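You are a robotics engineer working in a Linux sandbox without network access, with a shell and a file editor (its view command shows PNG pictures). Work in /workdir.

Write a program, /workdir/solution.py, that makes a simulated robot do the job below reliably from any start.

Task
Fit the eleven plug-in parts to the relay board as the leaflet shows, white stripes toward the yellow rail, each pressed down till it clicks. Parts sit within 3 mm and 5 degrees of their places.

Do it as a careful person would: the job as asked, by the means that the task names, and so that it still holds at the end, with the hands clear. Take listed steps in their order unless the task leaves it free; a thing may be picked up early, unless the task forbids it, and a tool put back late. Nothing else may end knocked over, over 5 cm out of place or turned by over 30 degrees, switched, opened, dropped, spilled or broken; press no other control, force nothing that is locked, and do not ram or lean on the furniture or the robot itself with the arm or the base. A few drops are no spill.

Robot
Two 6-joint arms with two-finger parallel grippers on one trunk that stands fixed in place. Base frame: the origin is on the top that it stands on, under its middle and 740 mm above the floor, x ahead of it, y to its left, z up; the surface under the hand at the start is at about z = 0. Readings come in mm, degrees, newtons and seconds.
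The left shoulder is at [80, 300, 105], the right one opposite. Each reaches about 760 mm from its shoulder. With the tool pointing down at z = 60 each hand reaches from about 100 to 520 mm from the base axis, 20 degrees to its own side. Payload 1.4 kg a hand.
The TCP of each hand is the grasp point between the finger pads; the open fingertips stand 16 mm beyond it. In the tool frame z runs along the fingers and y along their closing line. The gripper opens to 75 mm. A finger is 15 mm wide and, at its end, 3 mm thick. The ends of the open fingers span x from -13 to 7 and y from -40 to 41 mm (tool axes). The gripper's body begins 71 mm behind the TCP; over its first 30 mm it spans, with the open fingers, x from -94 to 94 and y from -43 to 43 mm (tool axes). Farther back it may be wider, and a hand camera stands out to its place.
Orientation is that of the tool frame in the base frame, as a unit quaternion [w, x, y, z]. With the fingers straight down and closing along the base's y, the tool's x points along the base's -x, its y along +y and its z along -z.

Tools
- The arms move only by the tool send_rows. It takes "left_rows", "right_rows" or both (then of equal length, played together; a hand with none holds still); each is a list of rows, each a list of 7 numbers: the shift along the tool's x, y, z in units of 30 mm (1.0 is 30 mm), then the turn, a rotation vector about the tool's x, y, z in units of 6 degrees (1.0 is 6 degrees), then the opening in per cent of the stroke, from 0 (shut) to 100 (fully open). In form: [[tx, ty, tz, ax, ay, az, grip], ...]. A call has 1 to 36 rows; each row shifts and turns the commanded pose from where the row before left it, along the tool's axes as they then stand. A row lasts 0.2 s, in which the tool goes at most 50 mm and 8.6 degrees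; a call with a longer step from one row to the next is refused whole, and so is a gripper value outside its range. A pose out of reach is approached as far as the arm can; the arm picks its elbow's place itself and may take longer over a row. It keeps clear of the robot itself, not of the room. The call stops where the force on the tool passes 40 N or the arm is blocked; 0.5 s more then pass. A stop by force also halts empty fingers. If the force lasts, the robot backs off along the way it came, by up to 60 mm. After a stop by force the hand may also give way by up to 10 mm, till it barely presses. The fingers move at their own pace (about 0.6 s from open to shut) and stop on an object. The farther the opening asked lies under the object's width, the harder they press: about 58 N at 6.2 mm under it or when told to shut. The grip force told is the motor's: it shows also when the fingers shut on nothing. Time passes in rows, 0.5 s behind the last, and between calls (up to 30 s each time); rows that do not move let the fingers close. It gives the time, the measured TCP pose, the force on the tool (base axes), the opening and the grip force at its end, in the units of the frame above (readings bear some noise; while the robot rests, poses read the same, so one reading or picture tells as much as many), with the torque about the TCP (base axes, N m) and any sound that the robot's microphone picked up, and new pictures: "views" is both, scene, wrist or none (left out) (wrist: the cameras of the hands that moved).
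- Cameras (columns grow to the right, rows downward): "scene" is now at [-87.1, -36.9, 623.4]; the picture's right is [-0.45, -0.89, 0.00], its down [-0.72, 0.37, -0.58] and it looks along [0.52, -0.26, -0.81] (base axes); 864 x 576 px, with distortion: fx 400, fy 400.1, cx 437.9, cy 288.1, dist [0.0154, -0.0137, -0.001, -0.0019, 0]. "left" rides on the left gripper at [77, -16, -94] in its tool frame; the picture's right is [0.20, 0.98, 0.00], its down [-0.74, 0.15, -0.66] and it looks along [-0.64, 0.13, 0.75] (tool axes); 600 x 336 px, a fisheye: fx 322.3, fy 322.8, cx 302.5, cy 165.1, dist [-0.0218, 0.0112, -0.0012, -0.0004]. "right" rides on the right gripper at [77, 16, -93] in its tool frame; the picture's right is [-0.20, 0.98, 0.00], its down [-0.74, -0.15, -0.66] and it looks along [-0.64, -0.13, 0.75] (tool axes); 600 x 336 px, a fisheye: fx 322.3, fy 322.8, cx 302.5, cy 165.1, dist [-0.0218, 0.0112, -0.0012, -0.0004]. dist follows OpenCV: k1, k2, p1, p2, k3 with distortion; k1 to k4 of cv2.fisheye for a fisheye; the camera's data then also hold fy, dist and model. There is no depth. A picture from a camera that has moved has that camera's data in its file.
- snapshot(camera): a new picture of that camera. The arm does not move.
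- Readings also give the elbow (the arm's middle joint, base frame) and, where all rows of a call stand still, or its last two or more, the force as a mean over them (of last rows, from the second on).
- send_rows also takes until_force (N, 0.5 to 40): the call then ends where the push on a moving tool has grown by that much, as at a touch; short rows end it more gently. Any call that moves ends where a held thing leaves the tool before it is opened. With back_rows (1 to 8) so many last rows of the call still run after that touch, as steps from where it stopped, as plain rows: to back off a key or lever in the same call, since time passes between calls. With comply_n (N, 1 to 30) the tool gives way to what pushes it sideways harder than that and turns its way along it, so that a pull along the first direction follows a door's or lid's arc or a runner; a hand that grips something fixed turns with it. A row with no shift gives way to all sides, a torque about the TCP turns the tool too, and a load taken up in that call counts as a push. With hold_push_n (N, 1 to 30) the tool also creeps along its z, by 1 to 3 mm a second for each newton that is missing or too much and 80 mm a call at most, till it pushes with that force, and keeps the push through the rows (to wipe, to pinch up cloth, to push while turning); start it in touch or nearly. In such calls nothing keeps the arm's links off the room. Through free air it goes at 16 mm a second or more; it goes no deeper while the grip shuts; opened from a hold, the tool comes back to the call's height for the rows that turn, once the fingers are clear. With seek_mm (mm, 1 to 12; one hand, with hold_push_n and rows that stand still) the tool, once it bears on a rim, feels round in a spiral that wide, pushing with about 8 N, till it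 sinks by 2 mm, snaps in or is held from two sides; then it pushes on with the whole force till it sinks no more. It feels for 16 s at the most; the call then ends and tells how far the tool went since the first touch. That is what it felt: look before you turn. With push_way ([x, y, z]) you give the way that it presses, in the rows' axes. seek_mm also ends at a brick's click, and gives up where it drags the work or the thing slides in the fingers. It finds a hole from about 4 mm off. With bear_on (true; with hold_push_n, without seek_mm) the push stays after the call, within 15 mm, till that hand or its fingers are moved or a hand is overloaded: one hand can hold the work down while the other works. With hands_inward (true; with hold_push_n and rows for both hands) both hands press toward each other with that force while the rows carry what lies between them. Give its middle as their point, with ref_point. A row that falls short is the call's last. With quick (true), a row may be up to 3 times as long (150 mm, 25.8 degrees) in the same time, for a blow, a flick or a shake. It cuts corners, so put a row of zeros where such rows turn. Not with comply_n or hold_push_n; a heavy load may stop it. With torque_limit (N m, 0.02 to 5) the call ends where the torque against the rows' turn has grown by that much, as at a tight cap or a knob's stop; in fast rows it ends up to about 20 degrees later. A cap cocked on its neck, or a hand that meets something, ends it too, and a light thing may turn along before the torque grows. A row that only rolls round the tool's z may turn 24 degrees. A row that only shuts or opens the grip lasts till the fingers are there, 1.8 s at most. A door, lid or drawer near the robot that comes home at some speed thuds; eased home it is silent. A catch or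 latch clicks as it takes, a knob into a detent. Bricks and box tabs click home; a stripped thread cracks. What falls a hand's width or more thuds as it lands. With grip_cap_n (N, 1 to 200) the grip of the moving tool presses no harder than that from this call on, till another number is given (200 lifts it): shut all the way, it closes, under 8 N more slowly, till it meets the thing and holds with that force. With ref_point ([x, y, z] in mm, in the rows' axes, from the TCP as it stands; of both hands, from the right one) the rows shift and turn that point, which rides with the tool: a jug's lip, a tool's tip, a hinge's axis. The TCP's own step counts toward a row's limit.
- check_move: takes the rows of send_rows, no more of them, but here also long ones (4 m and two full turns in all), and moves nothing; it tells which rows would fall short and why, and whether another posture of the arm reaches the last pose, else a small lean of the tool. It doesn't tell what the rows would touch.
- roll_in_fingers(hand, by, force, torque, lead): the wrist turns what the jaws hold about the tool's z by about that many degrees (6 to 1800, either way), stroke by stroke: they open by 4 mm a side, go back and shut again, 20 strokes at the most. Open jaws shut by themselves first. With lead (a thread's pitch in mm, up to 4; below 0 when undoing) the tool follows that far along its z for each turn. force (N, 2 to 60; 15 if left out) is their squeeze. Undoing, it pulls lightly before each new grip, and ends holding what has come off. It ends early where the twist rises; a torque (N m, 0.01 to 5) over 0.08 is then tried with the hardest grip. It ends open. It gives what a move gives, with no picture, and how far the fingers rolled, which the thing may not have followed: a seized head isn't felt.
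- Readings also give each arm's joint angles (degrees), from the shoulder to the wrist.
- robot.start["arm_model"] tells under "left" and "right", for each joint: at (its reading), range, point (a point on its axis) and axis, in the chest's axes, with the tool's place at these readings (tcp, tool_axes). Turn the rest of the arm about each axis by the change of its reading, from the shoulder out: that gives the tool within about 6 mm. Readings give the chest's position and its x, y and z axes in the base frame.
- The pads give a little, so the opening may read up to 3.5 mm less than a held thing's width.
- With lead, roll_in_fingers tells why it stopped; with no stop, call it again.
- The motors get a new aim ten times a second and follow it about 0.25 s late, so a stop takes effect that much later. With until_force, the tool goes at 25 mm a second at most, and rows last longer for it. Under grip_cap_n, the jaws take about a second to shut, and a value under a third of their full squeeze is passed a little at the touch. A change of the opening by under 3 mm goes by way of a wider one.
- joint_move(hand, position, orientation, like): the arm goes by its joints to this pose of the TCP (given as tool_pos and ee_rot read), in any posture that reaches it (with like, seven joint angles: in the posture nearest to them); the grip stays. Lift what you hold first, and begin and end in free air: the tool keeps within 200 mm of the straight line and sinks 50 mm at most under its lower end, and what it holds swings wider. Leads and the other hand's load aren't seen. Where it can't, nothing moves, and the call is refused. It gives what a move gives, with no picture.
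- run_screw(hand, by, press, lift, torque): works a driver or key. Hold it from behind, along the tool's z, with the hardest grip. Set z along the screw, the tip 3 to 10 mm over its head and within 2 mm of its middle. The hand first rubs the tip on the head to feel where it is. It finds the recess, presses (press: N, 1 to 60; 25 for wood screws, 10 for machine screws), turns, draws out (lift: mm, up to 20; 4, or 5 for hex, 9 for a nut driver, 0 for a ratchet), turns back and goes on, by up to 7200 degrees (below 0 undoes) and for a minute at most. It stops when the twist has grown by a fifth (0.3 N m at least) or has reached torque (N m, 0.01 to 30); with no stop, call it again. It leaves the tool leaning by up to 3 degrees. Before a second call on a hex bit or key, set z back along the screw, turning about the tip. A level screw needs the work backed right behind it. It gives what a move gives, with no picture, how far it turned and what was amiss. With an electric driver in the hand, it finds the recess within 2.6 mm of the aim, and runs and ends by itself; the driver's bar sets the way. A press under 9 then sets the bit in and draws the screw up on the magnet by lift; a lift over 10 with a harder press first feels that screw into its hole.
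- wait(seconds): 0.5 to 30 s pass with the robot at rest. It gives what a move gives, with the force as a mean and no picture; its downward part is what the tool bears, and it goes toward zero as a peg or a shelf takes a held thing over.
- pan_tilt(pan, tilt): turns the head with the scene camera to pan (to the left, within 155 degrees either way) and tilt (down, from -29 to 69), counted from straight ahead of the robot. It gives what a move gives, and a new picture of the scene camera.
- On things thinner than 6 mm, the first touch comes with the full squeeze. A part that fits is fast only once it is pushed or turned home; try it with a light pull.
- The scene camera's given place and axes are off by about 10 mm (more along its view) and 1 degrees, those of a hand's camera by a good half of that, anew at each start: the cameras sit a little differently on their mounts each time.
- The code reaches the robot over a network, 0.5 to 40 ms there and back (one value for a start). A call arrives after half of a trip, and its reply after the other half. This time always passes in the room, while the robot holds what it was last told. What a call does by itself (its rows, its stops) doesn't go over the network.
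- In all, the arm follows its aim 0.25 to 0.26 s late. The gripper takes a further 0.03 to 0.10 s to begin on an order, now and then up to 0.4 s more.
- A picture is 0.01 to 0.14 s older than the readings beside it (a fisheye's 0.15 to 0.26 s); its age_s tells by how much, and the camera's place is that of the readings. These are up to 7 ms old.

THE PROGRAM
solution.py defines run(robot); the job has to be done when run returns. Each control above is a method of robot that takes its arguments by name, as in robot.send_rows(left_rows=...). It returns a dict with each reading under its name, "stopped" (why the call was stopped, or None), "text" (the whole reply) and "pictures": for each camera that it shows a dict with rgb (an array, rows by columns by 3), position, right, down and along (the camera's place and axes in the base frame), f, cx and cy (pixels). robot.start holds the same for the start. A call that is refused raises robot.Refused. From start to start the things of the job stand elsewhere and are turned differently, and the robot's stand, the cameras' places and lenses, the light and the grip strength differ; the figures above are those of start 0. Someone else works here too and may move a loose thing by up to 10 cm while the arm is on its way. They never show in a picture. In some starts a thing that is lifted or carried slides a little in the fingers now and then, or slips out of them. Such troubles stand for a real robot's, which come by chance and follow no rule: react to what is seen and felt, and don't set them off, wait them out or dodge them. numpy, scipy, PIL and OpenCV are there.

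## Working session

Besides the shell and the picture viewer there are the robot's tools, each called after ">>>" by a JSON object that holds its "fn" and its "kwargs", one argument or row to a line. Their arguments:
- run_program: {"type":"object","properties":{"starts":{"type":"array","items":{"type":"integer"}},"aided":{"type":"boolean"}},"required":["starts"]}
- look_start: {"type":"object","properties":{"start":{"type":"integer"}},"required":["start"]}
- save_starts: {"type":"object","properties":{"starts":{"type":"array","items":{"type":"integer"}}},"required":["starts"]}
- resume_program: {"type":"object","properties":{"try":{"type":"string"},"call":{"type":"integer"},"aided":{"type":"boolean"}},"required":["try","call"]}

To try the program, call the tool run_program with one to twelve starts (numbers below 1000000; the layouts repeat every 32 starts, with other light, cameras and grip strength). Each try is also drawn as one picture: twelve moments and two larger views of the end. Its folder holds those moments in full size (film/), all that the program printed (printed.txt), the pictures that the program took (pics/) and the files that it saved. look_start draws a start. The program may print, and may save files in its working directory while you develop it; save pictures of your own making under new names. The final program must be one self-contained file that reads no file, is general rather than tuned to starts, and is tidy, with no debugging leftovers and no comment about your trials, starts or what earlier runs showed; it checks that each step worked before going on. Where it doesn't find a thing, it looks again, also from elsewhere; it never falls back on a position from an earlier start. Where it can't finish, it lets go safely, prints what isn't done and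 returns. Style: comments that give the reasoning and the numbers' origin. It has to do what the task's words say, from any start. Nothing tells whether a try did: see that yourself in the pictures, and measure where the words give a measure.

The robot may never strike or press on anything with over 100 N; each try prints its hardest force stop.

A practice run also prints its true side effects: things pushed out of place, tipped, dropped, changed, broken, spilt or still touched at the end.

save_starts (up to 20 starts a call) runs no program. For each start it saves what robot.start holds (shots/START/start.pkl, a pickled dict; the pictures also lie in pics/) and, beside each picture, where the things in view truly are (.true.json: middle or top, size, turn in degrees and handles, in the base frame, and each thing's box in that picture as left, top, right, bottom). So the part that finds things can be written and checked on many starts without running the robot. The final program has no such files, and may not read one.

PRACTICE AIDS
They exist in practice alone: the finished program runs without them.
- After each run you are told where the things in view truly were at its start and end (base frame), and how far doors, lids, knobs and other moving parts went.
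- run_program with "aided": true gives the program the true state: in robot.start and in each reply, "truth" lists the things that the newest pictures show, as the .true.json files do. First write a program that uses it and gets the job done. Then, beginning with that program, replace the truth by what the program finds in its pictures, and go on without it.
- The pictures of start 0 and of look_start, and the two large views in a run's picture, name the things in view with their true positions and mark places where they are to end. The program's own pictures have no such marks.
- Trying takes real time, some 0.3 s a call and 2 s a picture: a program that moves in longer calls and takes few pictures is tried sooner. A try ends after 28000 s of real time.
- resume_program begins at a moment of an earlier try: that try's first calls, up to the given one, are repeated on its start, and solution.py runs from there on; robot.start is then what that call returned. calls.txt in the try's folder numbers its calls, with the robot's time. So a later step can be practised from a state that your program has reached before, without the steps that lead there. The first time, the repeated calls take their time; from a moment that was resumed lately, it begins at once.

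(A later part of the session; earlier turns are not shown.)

```bash
cd /workdir; cat src/52_locate* src/54_spot*
```

```text
# ------------------------------------------------------------------- a part's full pose

class Crop:
    """The piece of a picture round a point, as a camera aimed at that point would show it. It
    scores poses of a part by how well each pixel that the part would cover suits its material."""

    HALF, PITCH = 80, 0.6      # pixels, and mm a pixel at the point's distance

    def __init__(self, picture, point, colour, bodies=()):
        self.picture, self.eye = picture, picture.eye
        self.distance = np.linalg.norm(point - self.eye)
        self.axes, self.focal = axes_along(unit(point - self.eye)), self.distance / self.PITCH
        steps = np.arange(-self.HALF, self.HALF + 1.0)
        self.rays = unit(np.stack(np.meshgrid(steps, steps, self.focal), -1)[:, :, 0]) @ self.axes.T
        pixels = picture.project(self.eye + self.rays)
        rgb = picture.sample(picture.rgb, pixels)
        own, bench, pink = loose_likeness(rgb, colour), likeness(rgb, "bench"), likeness(rgb, "pink")
        white = likeness(rgb, "white") * (1 - own)
        # Nothing can be told where a known body is in front, or behind in the part's own colour.
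        few = self.rays[::2, ::2]
        bodies = [*picture.fingers, *bodies]
        depth, body, material, _ = (a.reshape(*few.shape[:2], -1) for a in cast(bodies, self.eye, few.reshape(-1, 3)))
        alike = np.isin(material, [MATERIAL[name] for name in LOOKS_LIKE.get(colour, (colour,))])
        hidden = (depth < self.distance - 15) | ((body >= 0) & (body < len(picture.fingers)) & (depth < self.distance + 15))

        def widened(mask):
            return cv2.dilate(cv2.resize(mask.astype(np.float32), own.shape), np.ones((5, 5)))

        alike, shown = widened(alike), picture.shows(pixels, 1)
        doubtful = np.maximum(widened(hidden) * (1 - own * (1 - alike)), 0)
        self.own = own * (1 - alike) * shown
        ground = np.maximum(bench, 0.7 * pink) * (1 - own)
        other = np.clip(1 - own - ground - white, 0, 1)
        maps = np.zeros((len(MATERIAL), *own.shape), np.float32)
        maps[MATERIAL[colour]] = self.own + 0.15 * own * alike - ground - 0.9 * white - 0.4 * other
        maps[MATERIAL["white"]] = 2.5 * white - 1.5 * own - ground - 0.2 * other
        maps[MATERIAL["metal"]] = 0.8 * (white + other) - 0.5 * own - 0.6 * ground
        maps[MATERIAL["pins"]] = 0.5 * (white + other) + 0.4 * own - 0.2 * ground
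        maps[MATERIAL["hole"]] = 2.5 * ramp(-rgb[..., 1], -60, -40) * (1 - 0.6 * own) - 0.3 * own - ground - white
        maps *= shown * (1 - doubtful)
        maps[:, [0, -1]] = maps[:, :, [0, -1]] = -0.5
        self.maps, self.white = maps, white * (1 - doubtful) * shown
        self.telling = shown * (1 - doubtful) * (1 - 0.85 * alike)

    def seeds(self):
        """Rays to the thickest patches of the part's colour, the most central first."""
        thick = cv2.GaussianBlur(self.own, (0, 0), 8 / self.PITCH)
        rows, columns = np.nonzero((thick == cv2.dilate(thick, np.ones((21, 21)))) & (thick > 0.12))
        order = np.argsort(np.hypot(rows - self.HALF, columns - self.HALF))
        return self.rays[rows[order], columns[order]]

    def scores(self, kind, rotations, middles, count):
        """Scores of many poses, from `count` points of the nearest aspect; mm2 that suit."""
        points, materials, areas = kind.aspects
        offsets = middles - self.eye
        aspect = (np.einsum("nji,nj->ni", rotations, offsets) @ SIGHT_LINES.T).argmax(1)
        to_camera = (np.swapaxes(rotations, 1, 2) @ self.axes).astype(np.float32)
        local = points[aspect, :count] @ to_camera + (offsets @ self.axes).astype(np.float32)[:, None]
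        pixels = (local[..., :2] * (self.focal / local[..., 2:]) + (self.HALF + 0.5)).astype(np.int32)
        np.clip(pixels, 0, 2 * self.HALF, out=pixels)
        values = self.maps[materials[aspect, :count], pixels[..., 1], pixels[..., 0]]
        return values.mean(1) * areas[aspect] * self.distance ** 2 / (offsets ** 2).sum(1)

    def likeliest(self, kind, frame, shifts, axis, angles, pivot):
        """The best of the poses that a frame takes by these shifts and turns about an axis."""
        turned = np.array([twisted(frame, np.r_[0, 0, 0, np.radians(angle) * axis], pivot) for angle in angles])
        rotations = np.repeat(turned[:, :3, :3], len(shifts), 0)
        middles = ((turned @ [*kind.shape.middle, 1])[:, None, :3] + shifts).reshape(-1, 3)
        best = self.scores(kind, rotations, middles, 400).argmax()
        return pose(rotations[best], middles[best] - rotations[best] @ kind.shape.middle)

    def score(self, kind, frame):
        """The exact score of one pose, the best that it could be, and the stripe's area seen."""
        _, body, material, _ = cast([(kind.shape, frame)], self.eye, self.rays.reshape(-1, 3))
        covered = np.flatnonzero(body == 0)
        values = self.maps.reshape(len(MATERIAL), -1)[material[covered], covered]
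        on_stripe = covered[material[covered] == MATERIAL["white"]]
        sums = values.sum(), self.telling.ravel()[covered].sum(), self.white.ravel()[on_stripe].sum()
        return np.array(sums) * self.PITCH ** 2


# What else in the models has a part's colour.
LOOKS_LIKE = {"black": ("black", "finger", "hole"), "green": ("green", "pcb", "header"),
              "yellow": ("yellow", "rail")}


def first_guesses(kind, crop, ray, ground):
    """All attitudes in steps of 15 degrees, each resting where the ray meets the part's middle."""
    spins = np.array([about_z(angle) for angle in range(0, 360, 15)])
    aimed = np.array([axes_along(line).T for line in SIGHT_LINES[::2]])
    flat = (spins[:, None] @ kind.lying).reshape(-1, 3, 3)
    rotations = np.vstack([flat, (axes_along(ray) @ spins[:, None] @ aimed).reshape(-1, 3, 3)])
    heights = -(rotations[:, 2] @ (kind.shape.hull - kind.shape.middle).T).min(1)
    level = ground(crop.eye + ray * (12 - crop.eye[2]) / min(ray[2], -0.1))
    reach = (heights + level - crop.eye[2]) / min(ray[2], -0.1)
    return rotations, crop.eye + ray * reach[:, None]


def climb(rate, rotations, middles, stages, rng):
    """Keep the best poses and let each try random small changes. A stage is (poses kept, tries
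    of each, points scored, spread in mm, spread in degrees)."""
    for keep, tries, count, shift, angle in stages:
        best = np.argsort(-rate(rotations, middles, count))
        if keep < 100:
            best = distinct(rotations, middles, best, keep)
        rotations, middles = rotations[best[:keep]], middles[best[:keep]]
        for _ in range(3):
            changes = rng.normal(size=(len(middles), tries, 6)) * rng.uniform(0.2, 1.3, (len(middles), tries, 1))
            changes[:, 0] = 0
            changes[:, 1::3, 3:] = 0
            changes[:, 2::3, 3:5] = 0
            turns = Rotation.from_rotvec(np.radians(angle) * changes[..., 3:].reshape(-1, 3)).as_matrix()
            tried = (turns @ np.repeat(rotations, tries, 0), (middles[:, None] + shift * changes[..., :3]).reshape(-1, 3))
            best = rate(*tried, count).reshape(-1, tries).argmax(1) + tries * np.arange(len(middles))
            rotations, middles = tried[0][best], tried[1][best]
    rates = rate(rotations, middles, 400)
    best = distinct(rotations, middles, np.argsort(-rates), len(rates))
    return rotations[best], middles[best], rates[best]


def distinct(rotations, middles, order, most):
    """The first poses in this order that differ from all before them by 20 degrees or 6 mm."""
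    kept = []
    while len(order) and len(kept) < most:
        kept.append(order[0])
        cosines = ((rotations[order] * rotations[kept[-1]]).sum((1, 2)) - 1) / 2
        order = order[(cosines < 0.94) | (np.linalg.norm(middles[order] - middles[kept[-1]], axis=1) > 6)]
    return np.array(kept)


def laid_flat(kind, frame, ground):
    """The nearest pose in which the part lies flat, if the given one is close to it."""
    up = frame[2, :3]
    lying = max(kind.lying, key=lambda rotation: rotation[2] @ up)
    axes = turn_between(frame[:3, :3] @ lying[2], UP) @ frame[:3, :3]
    middle = apply(frame, kind.shape.middle)
    flat = pose(axes, middle - axes @ kind.shape.middle)
    corners = apply(flat, kind.shape.hull)
    feet = corners[corners[:, 2] < corners[:, 2].min() + 1]
    drop = ground(feet).min() - corners[:, 2].min()
    return shifted(flat, drop * UP) if lying[2] @ up > np.cos(np.radians(12)) and abs(drop) < 8 else None


class Guess:
    """A pose of a part that has been fitted to the edges in some crops, and its merit."""

    def __init__(self, kind, frame, resting, crops, bodies, prior=None):
        self.kind, self.resting, self.start = kind, resting, frame
        if prior is None:
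            prior = stiffness([4, 4, 1], [0.7, 0.7, 8]) if resting else stiffness(4, 6)
        self.fit = Fit([crop.picture for crop in crops], kind.shape, frame, prior, (5, 4, 3, 2, 2), bodies)
        self.pose, self.middle = self.fit.pose, apply(self.fit.pose, kind.shape.middle)
        area, most, self.stripe = sum(crop.score(kind, self.pose) for crop in crops)
        self.filled = area / max(most, 100)
        self.merit = (area + most * 0.3 * self.fit.share) / len(crops) * (1.02 if resting else 1)


def locate(kinds, pictures, point, bodies, ground):
    """Guesses, best first, at the part that the pictures show near a point. `ground` gives the
    height of what it may rest on; `bodies` are the known things around it."""
    crops = [Crop(picture, point, kinds[0].colour, bodies) for picture in pictures]
    lead = max(crops, key=lambda crop: crop.own.sum())
    rng, found = np.random.default_rng(0), []
    for kind in kinds:
        def rate(rotations, middles, count, kind=kind):
            corners = (kind.shape.hull - kind.shape.middle) @ np.swapaxes(rotations, 1, 2) + middles[:, None]
            hovering = np.abs((corners[..., 2] - ground(corners)).min(1))
            suits = sum(crop.scores(kind, rotations, middles, count) for crop in crops) / len(crops)
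            return suits - 6 * np.clip(hovering - 1.5, 0, 15)

        for ray in lead.seeds()[:1]:
            stages = [(400, 5, 64, 2.5, 5), (60, 10, 160, 1.5, 5), (14, 18, 400, 1.0, 3), (10, 18, 400, 0.5, 2)]
            found += [(merit, kind, pose(rotation, middle - rotation @ kind.shape.middle)) for rotation, middle, merit
                      in zip(*climb(rate, *first_guesses(kind, lead, ray, ground), stages, rng))]
    found.sort(key=lambda entry: -entry[0])
    guesses = []
    for merit, kind, frame in found[:6]:
        if merit > max(0.85 * found[0][0], 30):
            flat = laid_flat(kind, frame, ground)
            guesses.append(Guess(kind, frame, False, crops, bodies))
            if flat is not None:
                guesses.append(Guess(kind, flat, True, crops, bodies))
    return sorted(guesses, key=lambda guess: -guess.merit)

# ------------------------------------------------------------------------ spotting parts

PART_COLOURS = ("black", "purple", "red", "yellow", "blue", "orange", "green")


class Spot:
    """A patch of a part's colour that has not yet been looked at closely."""

    def __init__(self, colour, point, area):
        self.colour, self.middle, self.area = colour, point, area

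    def block(self):
        return Block(pose(position=self.middle * [1, 1, 0]), (0, 0, -50), (0, 0, 20), 26)


def in_good_view(picture, point, margin):
    """Whether a point is seen steeply and closely enough to tell what lies there."""
    offset = point - picture.eye
    return (picture.shows(picture.project(point), margin) and unit(offset)[2] < -0.45
            and offset @ picture.pose[:3, 2] > 0 and np.linalg.norm(offset) < (380 if picture.fisheye else 1400))


def coloured_patches(picture, bodies, ground):
    """Spots that have a part's size and colour and that none of the known bodies explains."""
    columns, rows = np.meshgrid(*(np.arange(1, size, 3) for size in picture.size))
    rays = picture.rays(np.dstack([columns, rows])).reshape(-1, 3)
    _, body, material, _ = (a.reshape(*rows.shape, -1) for a in cast([*bodies, *picture.fingers], picture.eye, rays))
    smooth = cv2.GaussianBlur(picture.rgb, (0, 0), 0.7)
    brush = np.ones((5, 5) if picture.fisheye else (3, 3))

    def widened(mask):
        mask = cv2.dilate(mask.astype(np.uint8), brush)
        return cv2.resize(mask, tuple(picture.size), interpolation=cv2.INTER_NEAREST) > 0

    calm = np.maximum(np.maximum(likeness(smooth, "bench"), likeness(smooth, "pink")), widened(body >= 0))
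    spots = []
    for colour in PART_COLOURS:
        # The leaflet shows parts of every colour.
        alike = [MATERIAL[name] for name in ("paper", "finger", *LOOKS_LIKE.get(colour, (colour,)))]
        mask = ((likeness(smooth, colour) > 0.5) & ~widened(np.isin(material, alike))).astype(np.uint8)
        mask = cv2.morphologyEx(cv2.morphologyEx(mask, cv2.MORPH_CLOSE, brush), cv2.MORPH_OPEN, brush)
        _, labels, stats, middles = cv2.connectedComponentsWithStats(mask)
        depths = cv2.distanceTransform(mask, cv2.DIST_L2, 3)
        for label in np.flatnonzero(stats[1:, 4] > 20) + 1:
            point = picture.on_level(middles[label], 12 + ground(picture.on_level(middles[label], 12)))
            scale = np.linalg.norm(point - picture.eye) / picture.focal[0]
            area, patch = stats[label, 4] * scale ** 2, labels == label
            if not (in_good_view(picture, point, 12) and 80 < area < 2600 and stats[label, 2:4].max() * scale < 90):
                continue
            thickness = depths[patch].max() * scale
            around = calm[cv2.dilate(patch.astype(np.uint8), np.ones((11, 11))) > mask].mean()
            # Shadows and the robot are dark too, but thinner or lighter (over 50) than the
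            # buzzer, or they run out of the picture.
            inside = picture.shows(np.array([stats[label, :2], stats[label, :2] + stats[label, 2:4]]), 2).all()
            if (thickness > 7.5 and around > 0.55 and np.median(smooth[patch, 1]) < 50 and inside
                    if colour == "black" else thickness > 3.5 and around > 0.2):
                spots.append(Spot(colour, point, area))
    return spots
```

```bash
cd /workdir; cat src/60_cell*
```

```text
# --------------------------------------------------------------------- the work place

class Setback(Exception):
    """A step did not work out; the caller may try another way."""


class Missing(Setback):
    """A part is nowhere to be seen."""


def attitude(pitch, tilt, spin):
    """Tool axes at heading 0: fingers pitched outward, tilted sideways, and spun about themselves."""
    return about_y(-pitch) @ about_x(tilt) @ np.diag([-1.0, 1, -1]) @ about_z(spin)


ATTITUDES = np.array([attitude(*angles) for angles in itertools.product(
    range(-30, 76, 15), range(-45, 46, 15), range(-110, 111, 22))])
LEANING = np.array([attitude(pitch, 0, spin) for pitch in (-42, -20, 0, 25, 45) for spin in (-90, 0, 90)])
# Drawn back, the right arm also aside, the arms leave the bench free for the head to see.
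PARKED = {"left": np.array([-10, -25, 110, 55, 0, 0.0]), "right": np.array([-105, -5, 95, 60, 0, 0.0])}
BENCH_GRID = np.stack(np.meshgrid(np.arange(-100, 950, 10.0), np.arange(-1100, 800, 10.0), 0.0,
                                  indexing="ij"), -1)[:, :, 0]


def rod(start, end, radius):
    way = unit(end - start)
    side = unit(np.cross(way, [0.3, 0.9, 0.1]))
    frame = pose(np.array([way, side, np.cross(way, side)]).T, start)
    return Block(frame, (0, 0, 0), (np.linalg.norm(end - start), 0, 0), radius)


def arm_blocks(arm, posture):
    tool, joints, _ = arm.chain(posture)
    return ([post(*arm.base[:2], 48, 165), Block(tool, (-94, -62, -100), (5, 62, 16), 3),
             rod(joints[5], apply(tool, (-44, 0, -100)), 42),
             rod(apply(tool, (-20, 0, -125)), apply(tool, palm_spheres(arm.hand)[-1, :3]), 22)]
            + [rod(joints[i], joints[i + 1], 48) for i in (1, 2, 3)])


class Cell:
    """The robot together with what it has seen of its work place."""

    # No part stands higher than this (a relay is 38 mm tall); the hands travel above it.
    PART_HEIGHT = 40.0

    def __init__(self, robot):
        self.robot = robot
        self.arms = {hand: Arm(robot, hand) for hand in BASES}
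        self.survey = Survey(self.arms)
        self.tints, self.bare = {}, np.zeros(BENCH_GRID.shape[:2], bool)
        self.board = self.leaflet = self.wall = None
        self.clear_now, self.seen_unclearly, self.calibrated = self.bare, False, set()
        self.kitting, self.spots, self.parts, self.fitted = [], [], [], {}

    # ---- pictures

    def develop(self, data, arm=None):
        """A camera's data as a picture with a calibrated pose and balanced colours."""
        picture = Picture(data, arm)
        self.survey.place(picture)
        if self.tints.get(picture.camera) is None:
            # The strip between the arms' bases is bench; the scene camera then shows the rest.
            x, y = BENCH_GRID[..., 0], BENCH_GRID[..., 1]
            bench = self.bare if arm else (x > 85) & (x < 330) & (np.abs(y) < 260)
            self.tints[picture.camera] = picture.bench_tint(BENCH_GRID[bench])
        tint = self.tints[picture.camera]
        picture.balance(log_chroma(BENCH_COLOUR) if tint is None else tint)
        if not arm:
            pixels = picture.project(BENCH_GRID)
            picture.bare = picture.shows(pixels) & (likeness(picture.sample(picture.rgb, pixels), "bench") > 0.5)
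            self.bare |= picture.bare
        return picture

    def snap(self, arm):
        """A picture of a hand's camera. Each sight of the board improves the calibration."""
        picture = self.develop(self.robot.snapshot(camera=arm.hand)["pictures"][arm.hand], arm)
        corners = apply(self.board.pose, BOARD.corners)
        in_view = picture.shows(picture.project(corners)) & ((corners - picture.eye) @ picture.pose[:3, 2] > 0)
        if arm in self.calibrated and not arm.load and in_view.mean() > 0.25:
            fit = Fit([picture], BOARD, self.board.pose, stiffness(5, 1), (10, 7, 4, 2, 2), self.bodies([self.board]))
            if fit.share > 0.5 and fit.matched > 120:
                self.survey.add(picture, fit, self.board)
                self.survey.solve([picture], wary=True)
        return picture

    def overlook(self, point):
        """A picture of the scene camera, turned toward a point on the bench."""
        tilt = np.degrees(np.arctan2(620, np.hypot(*point[:2]) + 85))
        reply = self.robot.pan_tilt(pan=float(heading_of(point)), tilt=float(min(tilt, 68)))
        return self.develop(reply["pictures"]["scene"])

    # ---- obstacles

    def obstacles(self, arm, without=(), alone=False):
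        """Blocks for all that stands on the bench, the wall, and the rest of the robot. `alone`
        takes the other arm to be drawn back by then."""
        board, leaflet, doubt = self.board.pose, self.leaflet.pose, self.leaflet.doubt
        neck = self.survey.stands["scene"][:2]
        blocks = [post(*neck, 56, 60), post(*neck, 32, 700),
                  *(Block(pose(each.stand[:3, :3], each.base), (-38, -102, -50), (38, 102, 20))
                    for each in self.arms.values()),
                  Block(board, (-1500, self.wall, -100), (1500, self.wall + 500, 1500), 12),
                  Block(leaflet @ CARD, (-210, 0, 0), (210, 12, 296), doubt),
                  Block(leaflet, (-210 - doubt, -96.5, -50), (210 + doubt, 96.5 + doubt, 3)),
                  Block(leaflet, (-100, 0, 0), (100, 96.5, 200), doubt)]
        sideways = np.array([1, 1, 0]) * self.board.doubt
        blocks += [Block(board, low - sideways, high + sideways) for low, high in BOARD_LIMITS]
        blocks += [thing.block() for thing in (*self.kitting, *self.parts, *self.fitted.values(), *self.spots)
                   if thing not in without]
        for other in self.arms.values():
            if other is not arm:
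                blocks += arm_blocks(other, PARKED[other.hand] if alone else other.posture)
        return blocks

    def bodies(self, without=()):
        return [thing.body for thing in (self.board, self.leaflet, *self.kitting, *self.parts, *self.fitted.values())
                if thing not in without]

    def ground(self, points):
        """Height of the flat surface under each point: bench, kitting block, plate or PCB."""
        heights = np.zeros(np.shape(points)[:-1])
        slabs = [(self.board.pose, (147, 90), 4), (self.board.pose, (125, 88), PCB_TOP)]
        for frame, half, top in slabs + [(block.pose, (85, 70), 12) for block in self.kitting]:
            local = np.abs((points[..., :2] - frame[:2, 3]) @ frame[:2, :2])
            heights = np.where((local[..., 0] < half[0]) & (local[..., 1] < half[1]), top, heights)
        return heights

    def room(self, arm, without=(), travel=False, alone=False):
        return Room(arm, self.obstacles(arm, without, alone) + [flat_top(self.PART_HEIGHT if travel else 0)])

    def bare_places(self):
        """Free places on the bench where the hands can stand in the most attitudes: one for
        each arm, and two for both."""
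        inner = cv2.erode(self.bare.astype(np.uint8), np.ones((7, 7))) > 0
        points = BENCH_GRID[::3, ::3][inner[::3, ::3]]
        blocks = self.obstacles(None, alone=True)
        free = gaps(blocks, points[:, None] + UP, np.zeros(1), 90).min(1)
        points, free = points[free > 40], free[free > 40]
        scopes = []
        for arm in self.arms.values():
            headings = np.array([about_z(heading_of(point - arm.base)) for point in points])
            tools = np.tile(np.eye(4), (len(points), len(LEANING), 1, 1))
            tools[..., :3, :3] = headings[:, None] @ LEANING
            tools[..., :3, 3] = points[:, None] + 14 * UP - 8 * tools[..., :3, 2]
            costs = hold_costs(self.room(arm, alone=True), tools, 30.0, 5)
            scopes.append((1 / costs).sum(1) * (1 + free / 90))
        places = []
        for scope in (*scopes, *[np.minimum(*scopes) + 0.1 * np.sqrt(np.prod(scopes, 0))] * 2):
            scope = scope * np.all([np.linalg.norm(points - place, axis=1) > 80 for place in places] + [scope > 0], 0)
            if scope.any():
                places.append(points[scope.argmax()])
        return places

    # ---- moving

    def way_to(self, arm, posture, opening=None, alone=False):
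        if arm.spare(posture) < 0:
            return None
        wide = arm.load.width if arm.load else max(arm.opening if opening is None else opening, arm.width)
        room = self.room(arm, travel=True, alone=alone)
        return room.route(arm.posture, posture, wide, arm.load and arm.load.spheres)

    def can_go(self, arm, posture, opening=None):
        return self.way_to(arm, posture, opening, alone=True) is not None

    def go(self, arm, posture, opening=None):
        """Swing to a posture by a free way, and come to rest there."""
        for other in self.arms.values():
            if other is not arm and not other.parked:
                self.park(other)
        arm.parked = False
        for _ in range(3):
            way = self.way_to(arm, posture, opening)
            if way is None:
                raise Setback("no free way")
            arrived = arm.swing(way, opening=opening, rest=1)
            self.check_grip(arm)
            if arrived:
                return
            if arm.reply["stopped"]:
                break
        raise Setback(f"the {arm.hand} arm did not arrive: {arm.reply['stopped']}")

    def check_grip(self, arm):
        """If the part has left the fingers, it is sought under them."""
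        load = arm.load
        if load and (arm.width < min(4, load.width - 5) or "left the" in (arm.reply["stopped"] or "")):
            arm.load = None
            self.spots.append(Spot(load.kind.colour, arm.tool[:3, 3] * [1, 1, 0] + 12 * UP, 500))
            raise Setback(f"the {load.kind.name} has slipped out")

    def park(self, arm):
        way = self.room(arm, travel=True).route(arm.posture, PARKED[arm.hand], STROKE)
        if way is None or not arm.swing(way, opening=STROKE):
            raise Setback(f"the {arm.hand} arm cannot be drawn back")
        arm.parked = True

    def viewpoints(self, arm, point, distances, above=0.2):
        """Free postures in which the camera sees a point `above` (radians) the picture's middle,
        clear of the open fingers. Gives them with the unit vectors from the point to the camera,
        and with a merit for a near and open view."""
        mount = self.survey.mount(arm.hand)
        sight = mount[:3, :3] @ [0, -np.sin(above), np.cos(above)]
        axes = about_z(heading_of(point - arm.base)) @ ATTITUDES
        tools = np.tile(np.eye(4), (len(distances), len(axes), 1, 1))
        tools[..., :3, :3] = axes
        for row, distance in zip(tools, distances):
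            row[:, :3, 3] = point - axes @ (mount[:3, 3] + distance * sight)
        tools = tools.reshape(-1, 4, 4)
        postures, toward = arm.postures_for(tools), -tools[:, :3, :3] @ sight
        ranges = np.repeat(distances, len(axes))
        keep = np.flatnonzero((arm.spare(postures) > 6) & (toward[:, 2] > 0.3))
        # Close to the point the line of sight may graze things; it is less open then.
        blocks = [block for block in self.obstacles(arm, alone=True) if block.distance(point) > 2]
        lines = point + toward[keep, None] * np.linspace(20, 130, 12)[:, None]
        openness = gaps(blocks, lines, np.zeros(12), 15).min(1)
        free = (openness > 0) & (self.room(arm, travel=True, alone=True).clearance(postures[keep], STROKE) > 10)
        keep = keep[free]
        return postures[keep], toward[keep], 4 * openness[free] - 0.4 * ranges[keep]

    # ---- calibration

    def find_fixtures(self, picture):
        """Board, leaflet and wall from a scene picture. False if one of them does not show."""
        # A whole board scores 1.6 to 1.9 and a whole leaflet 1.4 to 1.8.
        if self.board is None:
            frame, score = find_pattern(picture, BOARD_PATTERN, np.array([350.0, -100]), 400,
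                                        np.arange(-180, 180, 7.5))
            if score < 1.0:
                return False
            self.board = Thing("board", BOARD, frame, doubt=15)
        fit = Fit([picture], BOARD, self.board.pose, stiffness(25, 2), (5, 4, 3, 2, 2))
        if fit.share > 0.4:
            self.survey.add(picture, fit, self.board)
            self.survey.solve([picture])
        yaws = heading_of(self.board.pose[:, 0]) + np.arange(-30, 31, 5)
        frame, score = find_pattern(picture, LEAFLET_PATTERN, apply(self.board.pose, (0, 270, 0)), 250, yaws)
        if score > 1.0:
            self.leaflet = Thing("leaflet", LEAFLET, frame, doubt=self.board.doubt + 8)
        if self.leaflet is None:
            return False
        # Where the wall's foot is hidden, take it to be right behind the leaflet.
        behind = apply(inverse(self.board.pose) @ self.leaflet.pose, (0, 96.5, 0))[1]
        self.wall = wall_distance(picture, self.board.pose) or self.wall or behind
        return True

    def sight_fingers(self, picture):
        """The fingers' outline tells how the camera sits on its mount. True if it was found."""
        fit = fit_fingers(picture)
        if fit.share > 0.4:
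            self.survey.add(picture, fit)
            self.survey.solve([picture])
        return fit.share > 0.4

    def sight_board(self, picture):
        """Fit the board in a hand's picture and add that to the survey; None if it fails."""
        others = self.bodies([self.board])
        prior = stiffness(20, 4)
        fit = Fit([picture], BOARD, self.board.pose, prior, (6, 4, 2, 2), others)
        if fit.share < 0.55:
            yaws = heading_of(self.board.pose[:, 0]) + np.arange(-12, 13, 4)
            frame, _ = find_pattern(picture, BOARD_PATTERN, self.board.pose[:3, 3], 70, yaws)
            again = Fit([picture], BOARD, frame, prior, (16, 12, 9, 6, 4, 3, 2, 2), others)
            fit = max(fit, again, key=lambda f: f.matched)
        if fit.share < 0.45 or fit.matched < 60:
            return None
        self.survey.add(picture, fit, self.board)
        self.survey.solve([picture])
        return fit

    def calibrate(self, arm, count):
        """Look at the board in postures that differ as much as they can."""
        postures, toward, merit = self.viewpoints(arm, apply(self.board.pose, (0, 0, PCB_TOP + 10)), (220, 290), 0.1)
        merit = 100 * toward[:, 2] + merit / 2
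        used, seen = np.empty((0, 6)), 0
        while seen < count and len(used) < min(count + 4, len(postures)):
            novelty = np.linalg.norm((postures[:, None] - used) * [2, 1, 1, 1, 1, 0.5], axis=2)
            posture = postures[np.argmax(merit + novelty.min(1, initial=200) * (seen > 0)
                                         - 1000 * (novelty < 15).any(1))]
            used = np.vstack([used, posture])
            self.go(arm, posture, STROKE)
            picture = self.snap(arm)
            if len(used) <= 2:
                self.sight_fingers(picture)
            seen += self.sight_board(picture) is not None
        return seen
```

```bash
cd /workdir; cat src/64_inventory* src/70_grasp*
```

```text
# ------------------------------------------------------------- keeping track of the parts

class Inventory(Cell):
    """Finds the loose parts, and keeps what is known of them up to date."""

    def on_bench(self, points):
        """Whether points are in front of the wall, near the board, and within an arm's length."""
        x, y, _ = np.moveaxis(apply(inverse(self.board.pose), points), -1, 0)
        reach = np.min([np.linalg.norm(points - arm.base, axis=-1) for arm in self.arms.values()], 0)
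        return (np.abs(x) < 620) & (y > -400) & (y < self.wall - 20) & (reach > 60) & (reach < 830)

    def unhidden(self, picture, point, without=()):
        """Whether a part at this point would show well."""
        if not in_good_view(picture, point, 25 if picture.fisheye else 15):
            return False
        distance, ray = np.linalg.norm(point - picture.eye), unit(point - picture.eye)
        fan = unit(point + 12 * np.vstack([axes_along(ray).T, -axes_along(ray).T]) - picture.eye)
        if (cast(picture.fingers, picture.eye, fan)[1] >= 0).any():
            return False
        line = point - ray * np.arange(20, distance - 100, 15)[:, None]
        arms = [arm for arm in self.arms.values() if arm.hand != picture.camera]
        return (cast(self.bodies(without), picture.eye, ray[None])[0][0] > distance - 15
                and all(block.distance(line).min(initial=99) > 20
                        for arm in arms for block in arm_blocks(arm, arm.posture)))

    def notice(self, picture, held=(), sure=None):
        """Bring the spots and the parts (but for one that is `sure`) up to date where this
        picture shows the bench."""
        if picture.fisheye:
            for thing in (*self.kitting, self.leaflet):
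                self.refit(picture, thing)
        for part in list(self.parts):
            if part is not sure and self.unhidden(picture, part.middle, [part]):
                rings = picture.project(part.middle + np.array([5, 10, 15])[:, None, None] * SIGHT_LINES[::6])
                if loose_likeness(picture.sample(picture.rgb, rings), part.kind.colour).mean() < 0.05:
                    self.parts.remove(part)
        found = [spot for spot in coloured_patches(picture, [*self.bodies(), *held], self.ground)
                 if self.on_bench(spot.middle)]
        # A known part's edge may show beside its model, the more so from far away.
        found = [spot for spot in found if not any(
            part.kind.colour == spot.colour and np.linalg.norm(part.middle - spot.middle) < (16 if picture.fisheye else 35)
            for part in (*self.parts, *self.fitted.values()))]
        self.spots = [old for old in self.spots if not self.unhidden(picture, old.middle) and not any(
            new.colour == old.colour and np.linalg.norm(new.middle - old.middle) < 45 for new in found)]
        for spot in sorted(found, key=lambda spot: -spot.area):
            # A stripe can cut a part's patch in two.
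            if not any(other.colour == spot.colour and np.linalg.norm(other.middle - spot.middle) < 26
                       for other in self.spots):
                self.spots.append(spot)

    def refit(self, picture, thing):
        """Set a kitting block or the leaflet right, as far as a hand's picture shows its edges."""
        if thing.block().distance(picture.eye) > 300:
            return
        if thing.shape is KITTING_BLOCK:
            self.seek_block(picture, thing, 110)
        reaches = (20, 14, 10, 6, 3, 2) if thing.doubt > 4 else (8, 5, 3, 2)
        fit = Fit([picture], thing.shape, thing.pose, thing.prior(thing.doubt, 0.3 * thing.doubt, 1, 0.3),
                  reaches, self.bodies([thing]))
        if fit.share > 0.4 and fit.matched > 15:
            thing.pose = pose(about_z(heading_of(fit.pose[:, 0])), fit.pose[:3, 3] * [1, 1, 0])
            thing.doubt = max(0.5 * thing.doubt, 1.5 if thing.shape is KITTING_BLOCK else 4)

    def seek_block(self, picture, block, reach):
        """Move a kitting block to where the picture clearly suits it better. Gives the score
        there: 1.5 if all of the block shows."""
        place, yaw = block.pose[:2, 3], heading_of(block.pose[:, 0])
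        here = lay_template(picture, BLOCK_PATTERN, place - 9, place + 9, [yaw], 3)[0].max()
        frame, score = find_pattern(picture, BLOCK_PATTERN, place, reach, yaw + np.arange(-90, 90, 7.5))
        if score > max(here + 0.1, 0.55):
            block.pose, block.doubt = frame, 10
        return score

    def look_round(self):
        """Draw the arms back and look over the whole bench with the head. Gives the kitting
        blocks that did not show well."""
        for arm in self.arms.values():
            if not arm.parked:
                self.park(arm)
        pictures = [self.overlook(apply(self.board.pose, (x, -60, 0))) for x in (0, -300, 300)]
        self.find_fixtures(pictures[0])
        unclear = []
        for side, picture in zip((-1, 1), pictures[1:]):
            self.survey.place(picture)
            beside = self.board.pose @ pose(position=(300 * side, 0, 0))
            known = [block for block in self.kitting if np.linalg.norm(block.middle - beside[:3, 3]) < 300]
            block = known[0] if known else Thing("kitting block", KITTING_BLOCK, beside, doubt=10)
            score = self.seek_block(picture, block, 200)
            if score > 0.4 and not known:
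                self.kitting.append(block)
            if 0.4 < score < 1.35 and block.doubt > 4:
                unclear.append(block)
        self.clear_now = np.any([picture.bare for picture in pictures], 0)
        for picture in pictures:
            self.notice(picture)
        return unclear

    def look_down(self, arm, point):
        """Take note of what a hand's camera sees round a point, from as steeply as it can."""
        postures, toward, merit = self.viewpoints(arm, point + 12 * UP, (220, 280), 0.2)
        for choice in np.argsort(-150 * toward[:, 2] - merit)[:5]:
            if self.can_go(arm, postures[choice], STROKE):
                self.go(arm, postures[choice], STROKE)
                picture = self.snap(arm)
                self.notice(picture)
                return picture
        return None

    def nearest_arm(self, point):
        """The right arm, which has the board, takes all that it reaches as well as the left."""
        return min(self.arms.values(), key=lambda arm: np.linalg.norm(point - arm.base)
                   + (0 if arm is self.fitter else 90))

    @property
    def fitter(self):
        return min(self.arms.values(), key=lambda arm: np.linalg.norm(self.board.middle - arm.base))

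    def inspect(self, spot, arm=None):
        """Look at a spot from two sides or more, till it is clear what lies there, and how."""
        arm, point = arm or self.nearest_arm(spot.middle), spot.middle
        kinds = [kind for kind in KINDS.values() if kind.colour == spot.colour]
        pictures, tried, best = [], np.empty((0, 3)), None
        for _ in range(6):
            postures, toward, merit = self.viewpoints(arm, point, (150, 185, 230), 0.25)
            if not len(postures):
                break
            novelty = np.linalg.norm(toward[:, None] - tried, axis=2).min(1, initial=2)
            merit += 70 * np.minimum(novelty, 1.1) - 60 * np.abs(toward[:, 2] - (0.75 if pictures else 0.95))
            if best and best.kind.striped and best.stripe < 25:
                merit += 80 * toward @ best.pose[:3, 2]
            order = np.argsort(0.1 * np.abs(postures - arm.posture).max(1) - merit)[:8]
            choice = next((index for index in order if self.can_go(arm, postures[index], STROKE)), None)
            if choice is None:
                break
            tried = np.vstack([tried, toward[choice]])
            self.go(arm, postures[choice], STROKE)
            picture = self.snap(arm)
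            self.notice(picture)
            near = [other.middle for other in self.spots
                    if other.colour == spot.colour and np.linalg.norm(other.middle - point) < 125]
            if near:
                seen_at = min(near, key=lambda middle: np.linalg.norm(middle - point))
                if np.linalg.norm(seen_at - point) > 30:
                    # It is not where it was, so the earlier pictures no longer hold.
                    pictures, tried, best = [], tried[:0], None
                point = point if best else seen_at
            elif len(tried) > 1 and not (best and best.filled > 0.5):
                break
            if not in_good_view(picture, point, 35):
                continue
            pictures = pictures[-2:] + [picture]
            guesses = locate(kinds, pictures, point, self.bodies(), self.ground)
            best = guesses[0] if guesses else None
            if best and best.filled > 0.5:
                point = best.middle
            if best and len(pictures) > 1 and is_clear(guesses, len(tried)):
                return self.enter(best, pictures)
        self.seen_unclearly = not len(tried) or bool(best and best.filled > 0.5)
        self.forget_spots(spot.colour, point)
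        return None

    def forget_spots(self, colour, point):
        self.spots = [spot for spot in self.spots
                      if spot.colour != colour or np.linalg.norm(spot.middle - point) > 28]

    def enter(self, guess, pictures):
        """Take a part into the list. It also serves the survey as a landmark."""
        part = Thing(guess.kind, guess.kind.shape, guess.start if guess.resting else guess.pose, guess.resting, 1.0)
        part.pose = guess.pose
        for picture in pictures:
            fit = Fit([picture], part.shape, part.pose, stiffness(3, 2), (6, 4, 3, 2, 2), self.bodies())
            if fit.share > 0.5:
                self.survey.add(picture, fit, part)
        self.survey.solve(pictures)
        self.parts.append(part)
        self.forget_spots(guess.kind.colour, part.middle)
        self.notice(pictures[-1])
        return part


def is_clear(guesses, looks):
    """Whether the best guess fits well, shows its stripe, and has no rival. After more looks
    less is asked, as a part in a corner never shows whole."""
    best, patience = guesses[0], 0.06 * max(looks - 2, 0)

    def differs(guess):
        angle = angle_of(inverse(best.pose) @ guess.pose)
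        if not best.kind.striped:
            angle = min(angle, angle_of(about_z(180) @ (inverse(best.pose) @ guess.pose)[:3, :3]))
        return guess.kind is not best.kind or angle > 20

    rival = max([guess.merit for guess in guesses if differs(guess)], default=0)
    return (best.filled > 0.72 - patience and best.fit.share > 0.5 - patience
            and rival < (0.94 + patience / 3) * best.merit
            and (best.stripe > 25 or not best.kind.striped or looks > 3))

# ---------------------------------------------------------------------- choosing a grasp

# How far the fingers lean from a part's upright, about their closing line.
LEANS = np.r_[np.arange(-180, -60, 15), np.arange(-60, 61, 5), np.arange(75, 180, 15)]


def sides_of(kind):
    """The pairs of faces that the fingers can close on: heading of the faces, their middle, the
    width across them, their length, and their lowest and highest z."""
    solids = [points for material, points in kind.shape.solids if material == kind.colour]
    body = solids[0] if kind.striped else np.vstack(solids)
    (wide, deep, _), heights = np.ptp(body, axis=0), (body[:, 2].min(), body[:, 2].max())
    sides = [(heading, np.zeros(3), *((wide, deep) if heading % 180 else (deep, wide)), heights)
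             for heading in (0, 90, 180, 270)]
    if kind.name == "buzzer":
        # Its can is round: the pads meet it along a line, from any side.
        can = solids[1]
        sides += [(heading, can.mean(0) * [1, 1, 0], np.ptp(can[:, 0]), 8, (heights[1], can[:, 2].max()))
                  for heading in range(0, 360, 30)]
    return sides


class Grasps:
    """All grasps on a kind of part: the tool's poses in the part's frame, the widths held, and
    costs that rise as the pads get less to hold. `seating` ones stay above a socket's rim."""

    def __init__(self, kind):
        rim = next(seat_of(name, kind)[1] for step in STEPS for name in step if step[name] == kind.name)
        entries = [entry for side in sides_of(kind) for lean in LEANS.tolist() for entry in self.on_side(side, lean, rim)]
        self.frames, self.widths, self.costs, self.seating = (np.array(column) for column in zip(*entries))

    @staticmethod
    def on_side(side, lean, rim):
        """For one lean, the best place of the fingertips under each set of limits."""
        heading, middle, width, length, (bottom, top) = side
        on_can = middle.any()
        if on_can and (abs(lean) > 50 or lean % 10):
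            return
        axes = about_y(lean) @ np.diag([-1.0, 1, -1])
        face, tips = (np.array(list(itertools.product(np.arange(-half, half + 0.1, step), [0], heights)))
                      for half, step, heights in ((length / 2 - 0.5, 1.0, np.arange(bottom + 0.5, top, 1.0)),
                                                  (length / 2 // 1 + 3, 1.0, np.arange(bottom - 2, top, 0.75))))
        x, _, z = np.moveaxis((face - tips[:, None]) @ axes, -1, 0)
        # The pad is 14 mm wide and is counted from 1 to 26 mm behind the fingertip.
        covered = (x > -8) & (x < 6) & (z < -1) & (z > -26)
        area = covered.sum(1)
        merit = np.minimum(area, 240) + 0.1 * area - 14 * np.abs(covered @ face[:, 0]) / np.maximum(area, 1)
        outline = tips[:, None] + np.array([(5.6, 0, 0), (-6.6, 0, 0), (-29.6, 0, -29)]) @ axes.T
        lowest, farthest = outline[..., 2].min(1), (-np.sign(lean) * outline[..., 0]).max(1)
        above_rim = lowest > max(rim + 1.5, bottom + 1 if on_can else 0)
        standing, lying = lowest > 2, farthest < length / 2 - (0.5 if length < 10 else 2)
        shallow = np.where(covered, z, 0).min(1) > -10
        limits = [above_rim] * (abs(lean) <= 60) + [standing & shallow] * (abs(lean) <= 60 and lean % 10 == 0)
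        if abs(lean) >= 30 and not on_can:
            limits += [above_rim & lying] * (abs(lean) <= 60) + [lying] * (lean % 15 == 0)
        for best in {np.argmax(np.where(limit, merit, -999)) for limit in limits}:
            if area[best] >= 36 and merit[best] > 10:
                frame = pose(about_z(heading), middle) @ pose(axes, tips[best] - FINGERTIP * axes[:, 2])
                yield frame, width, 12 / np.sqrt(area[best]), above_rim[best] and abs(lean) <= 60


def hold_costs(room, tools, widths, play, steepest=0.3):
    """For tool poses of any array shape, the cost of holding a part there with the fingers
    `play` mm off each side; infinite where the arm cannot get there or something is in the way."""
    arm = room.arm
    postures = arm.postures_for(tools)
    spare = arm.spare(postures)
    costs = np.full(spare.shape, np.inf)
    possible = (spare > 3) & (tools[..., 2, 2] < -steepest)
    possible[possible] = (carried(tools[possible], room.palm)[..., 2] - room.palm[:, 3]).min(1) > room.PALM_MARGIN
    widths = np.broadcast_to(widths, spare.shape)
    for width in np.unique(widths[possible]):
        chosen = possible & (widths == width)
        found = room.gaps(postures[chosen], width + 2 * play, most=12)
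        own = fold_gaps(arm, postures[chosen], width + 2 * play)
        # The last block is the bench, which the fingertips may graze.
        gap = np.minimum(found[:, :-1].min(1), own - 1)
        costs[chosen] = np.where((gap > 0.2) & (found[:, -1] > 0.1), 2.5 / (np.maximum(gap, 0) + 1), np.inf)
    # The arm is surer with its joints off their ends and its fingers near upright.
    return costs + 0.08 * np.maximum(15 - spare, 0) + 1.5 * (1 + tools[..., 2, 2])


grasps_on = functools.cache(Grasps)


def way_out(room, tool, opening, load=None, distance=40):
    """The end of the freest straight way from a tool pose, or None. Empty fingers leave a part
    sideways to their closing line; a load goes straight up where the arm can do that."""
    back, up = -tool[:3, 2], UP if load else unit(UP - tool[:3, 1] * tool[2, 1])
    found = []
    for rank, way in enumerate((up, unit(up + back), back)):
        line = np.array([shifted(tool, step * way) for step in np.linspace(0, distance, 9)])
        postures = room.arm.postures_for(line)
        free = room.clearance(postures, opening, load and load.spheres, most=4)
        if room.arm.spare(postures).min() > 1.5 and free[1:].min() > min(free[0], 1) - 0.5:
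            found.append((free[1:].mean() - rank * (1 if load else 0.1), rank, line[-1]))
    return max(found)[2] if found else None


def squared_up(in_tool, grasp):
    """Closing, the pads turn a part's faces square to them and bring it to their middle."""
    across, point = in_tool[:3, :3] @ grasp[:3, 1], apply(in_tool @ grasp, (0, 0, 8))
    return twisted(in_tool, np.r_[0, -point[1], 0, rotvec_of(turn_between(across, [0, 1, 0]))], point)


class Load:
    """A part in a hand: its pose in the tool frame, and the width at which it is held."""

    def __init__(self, kind, in_tool, width):
        self.kind, self.in_tool, self.width = kind, in_tool, width

    @property
    def spheres(self):
        return shape_spheres(self.kind.shape, self.in_tool)

    def body(self, tool):
        return self.kind.shape, tool @ self.in_tool
```

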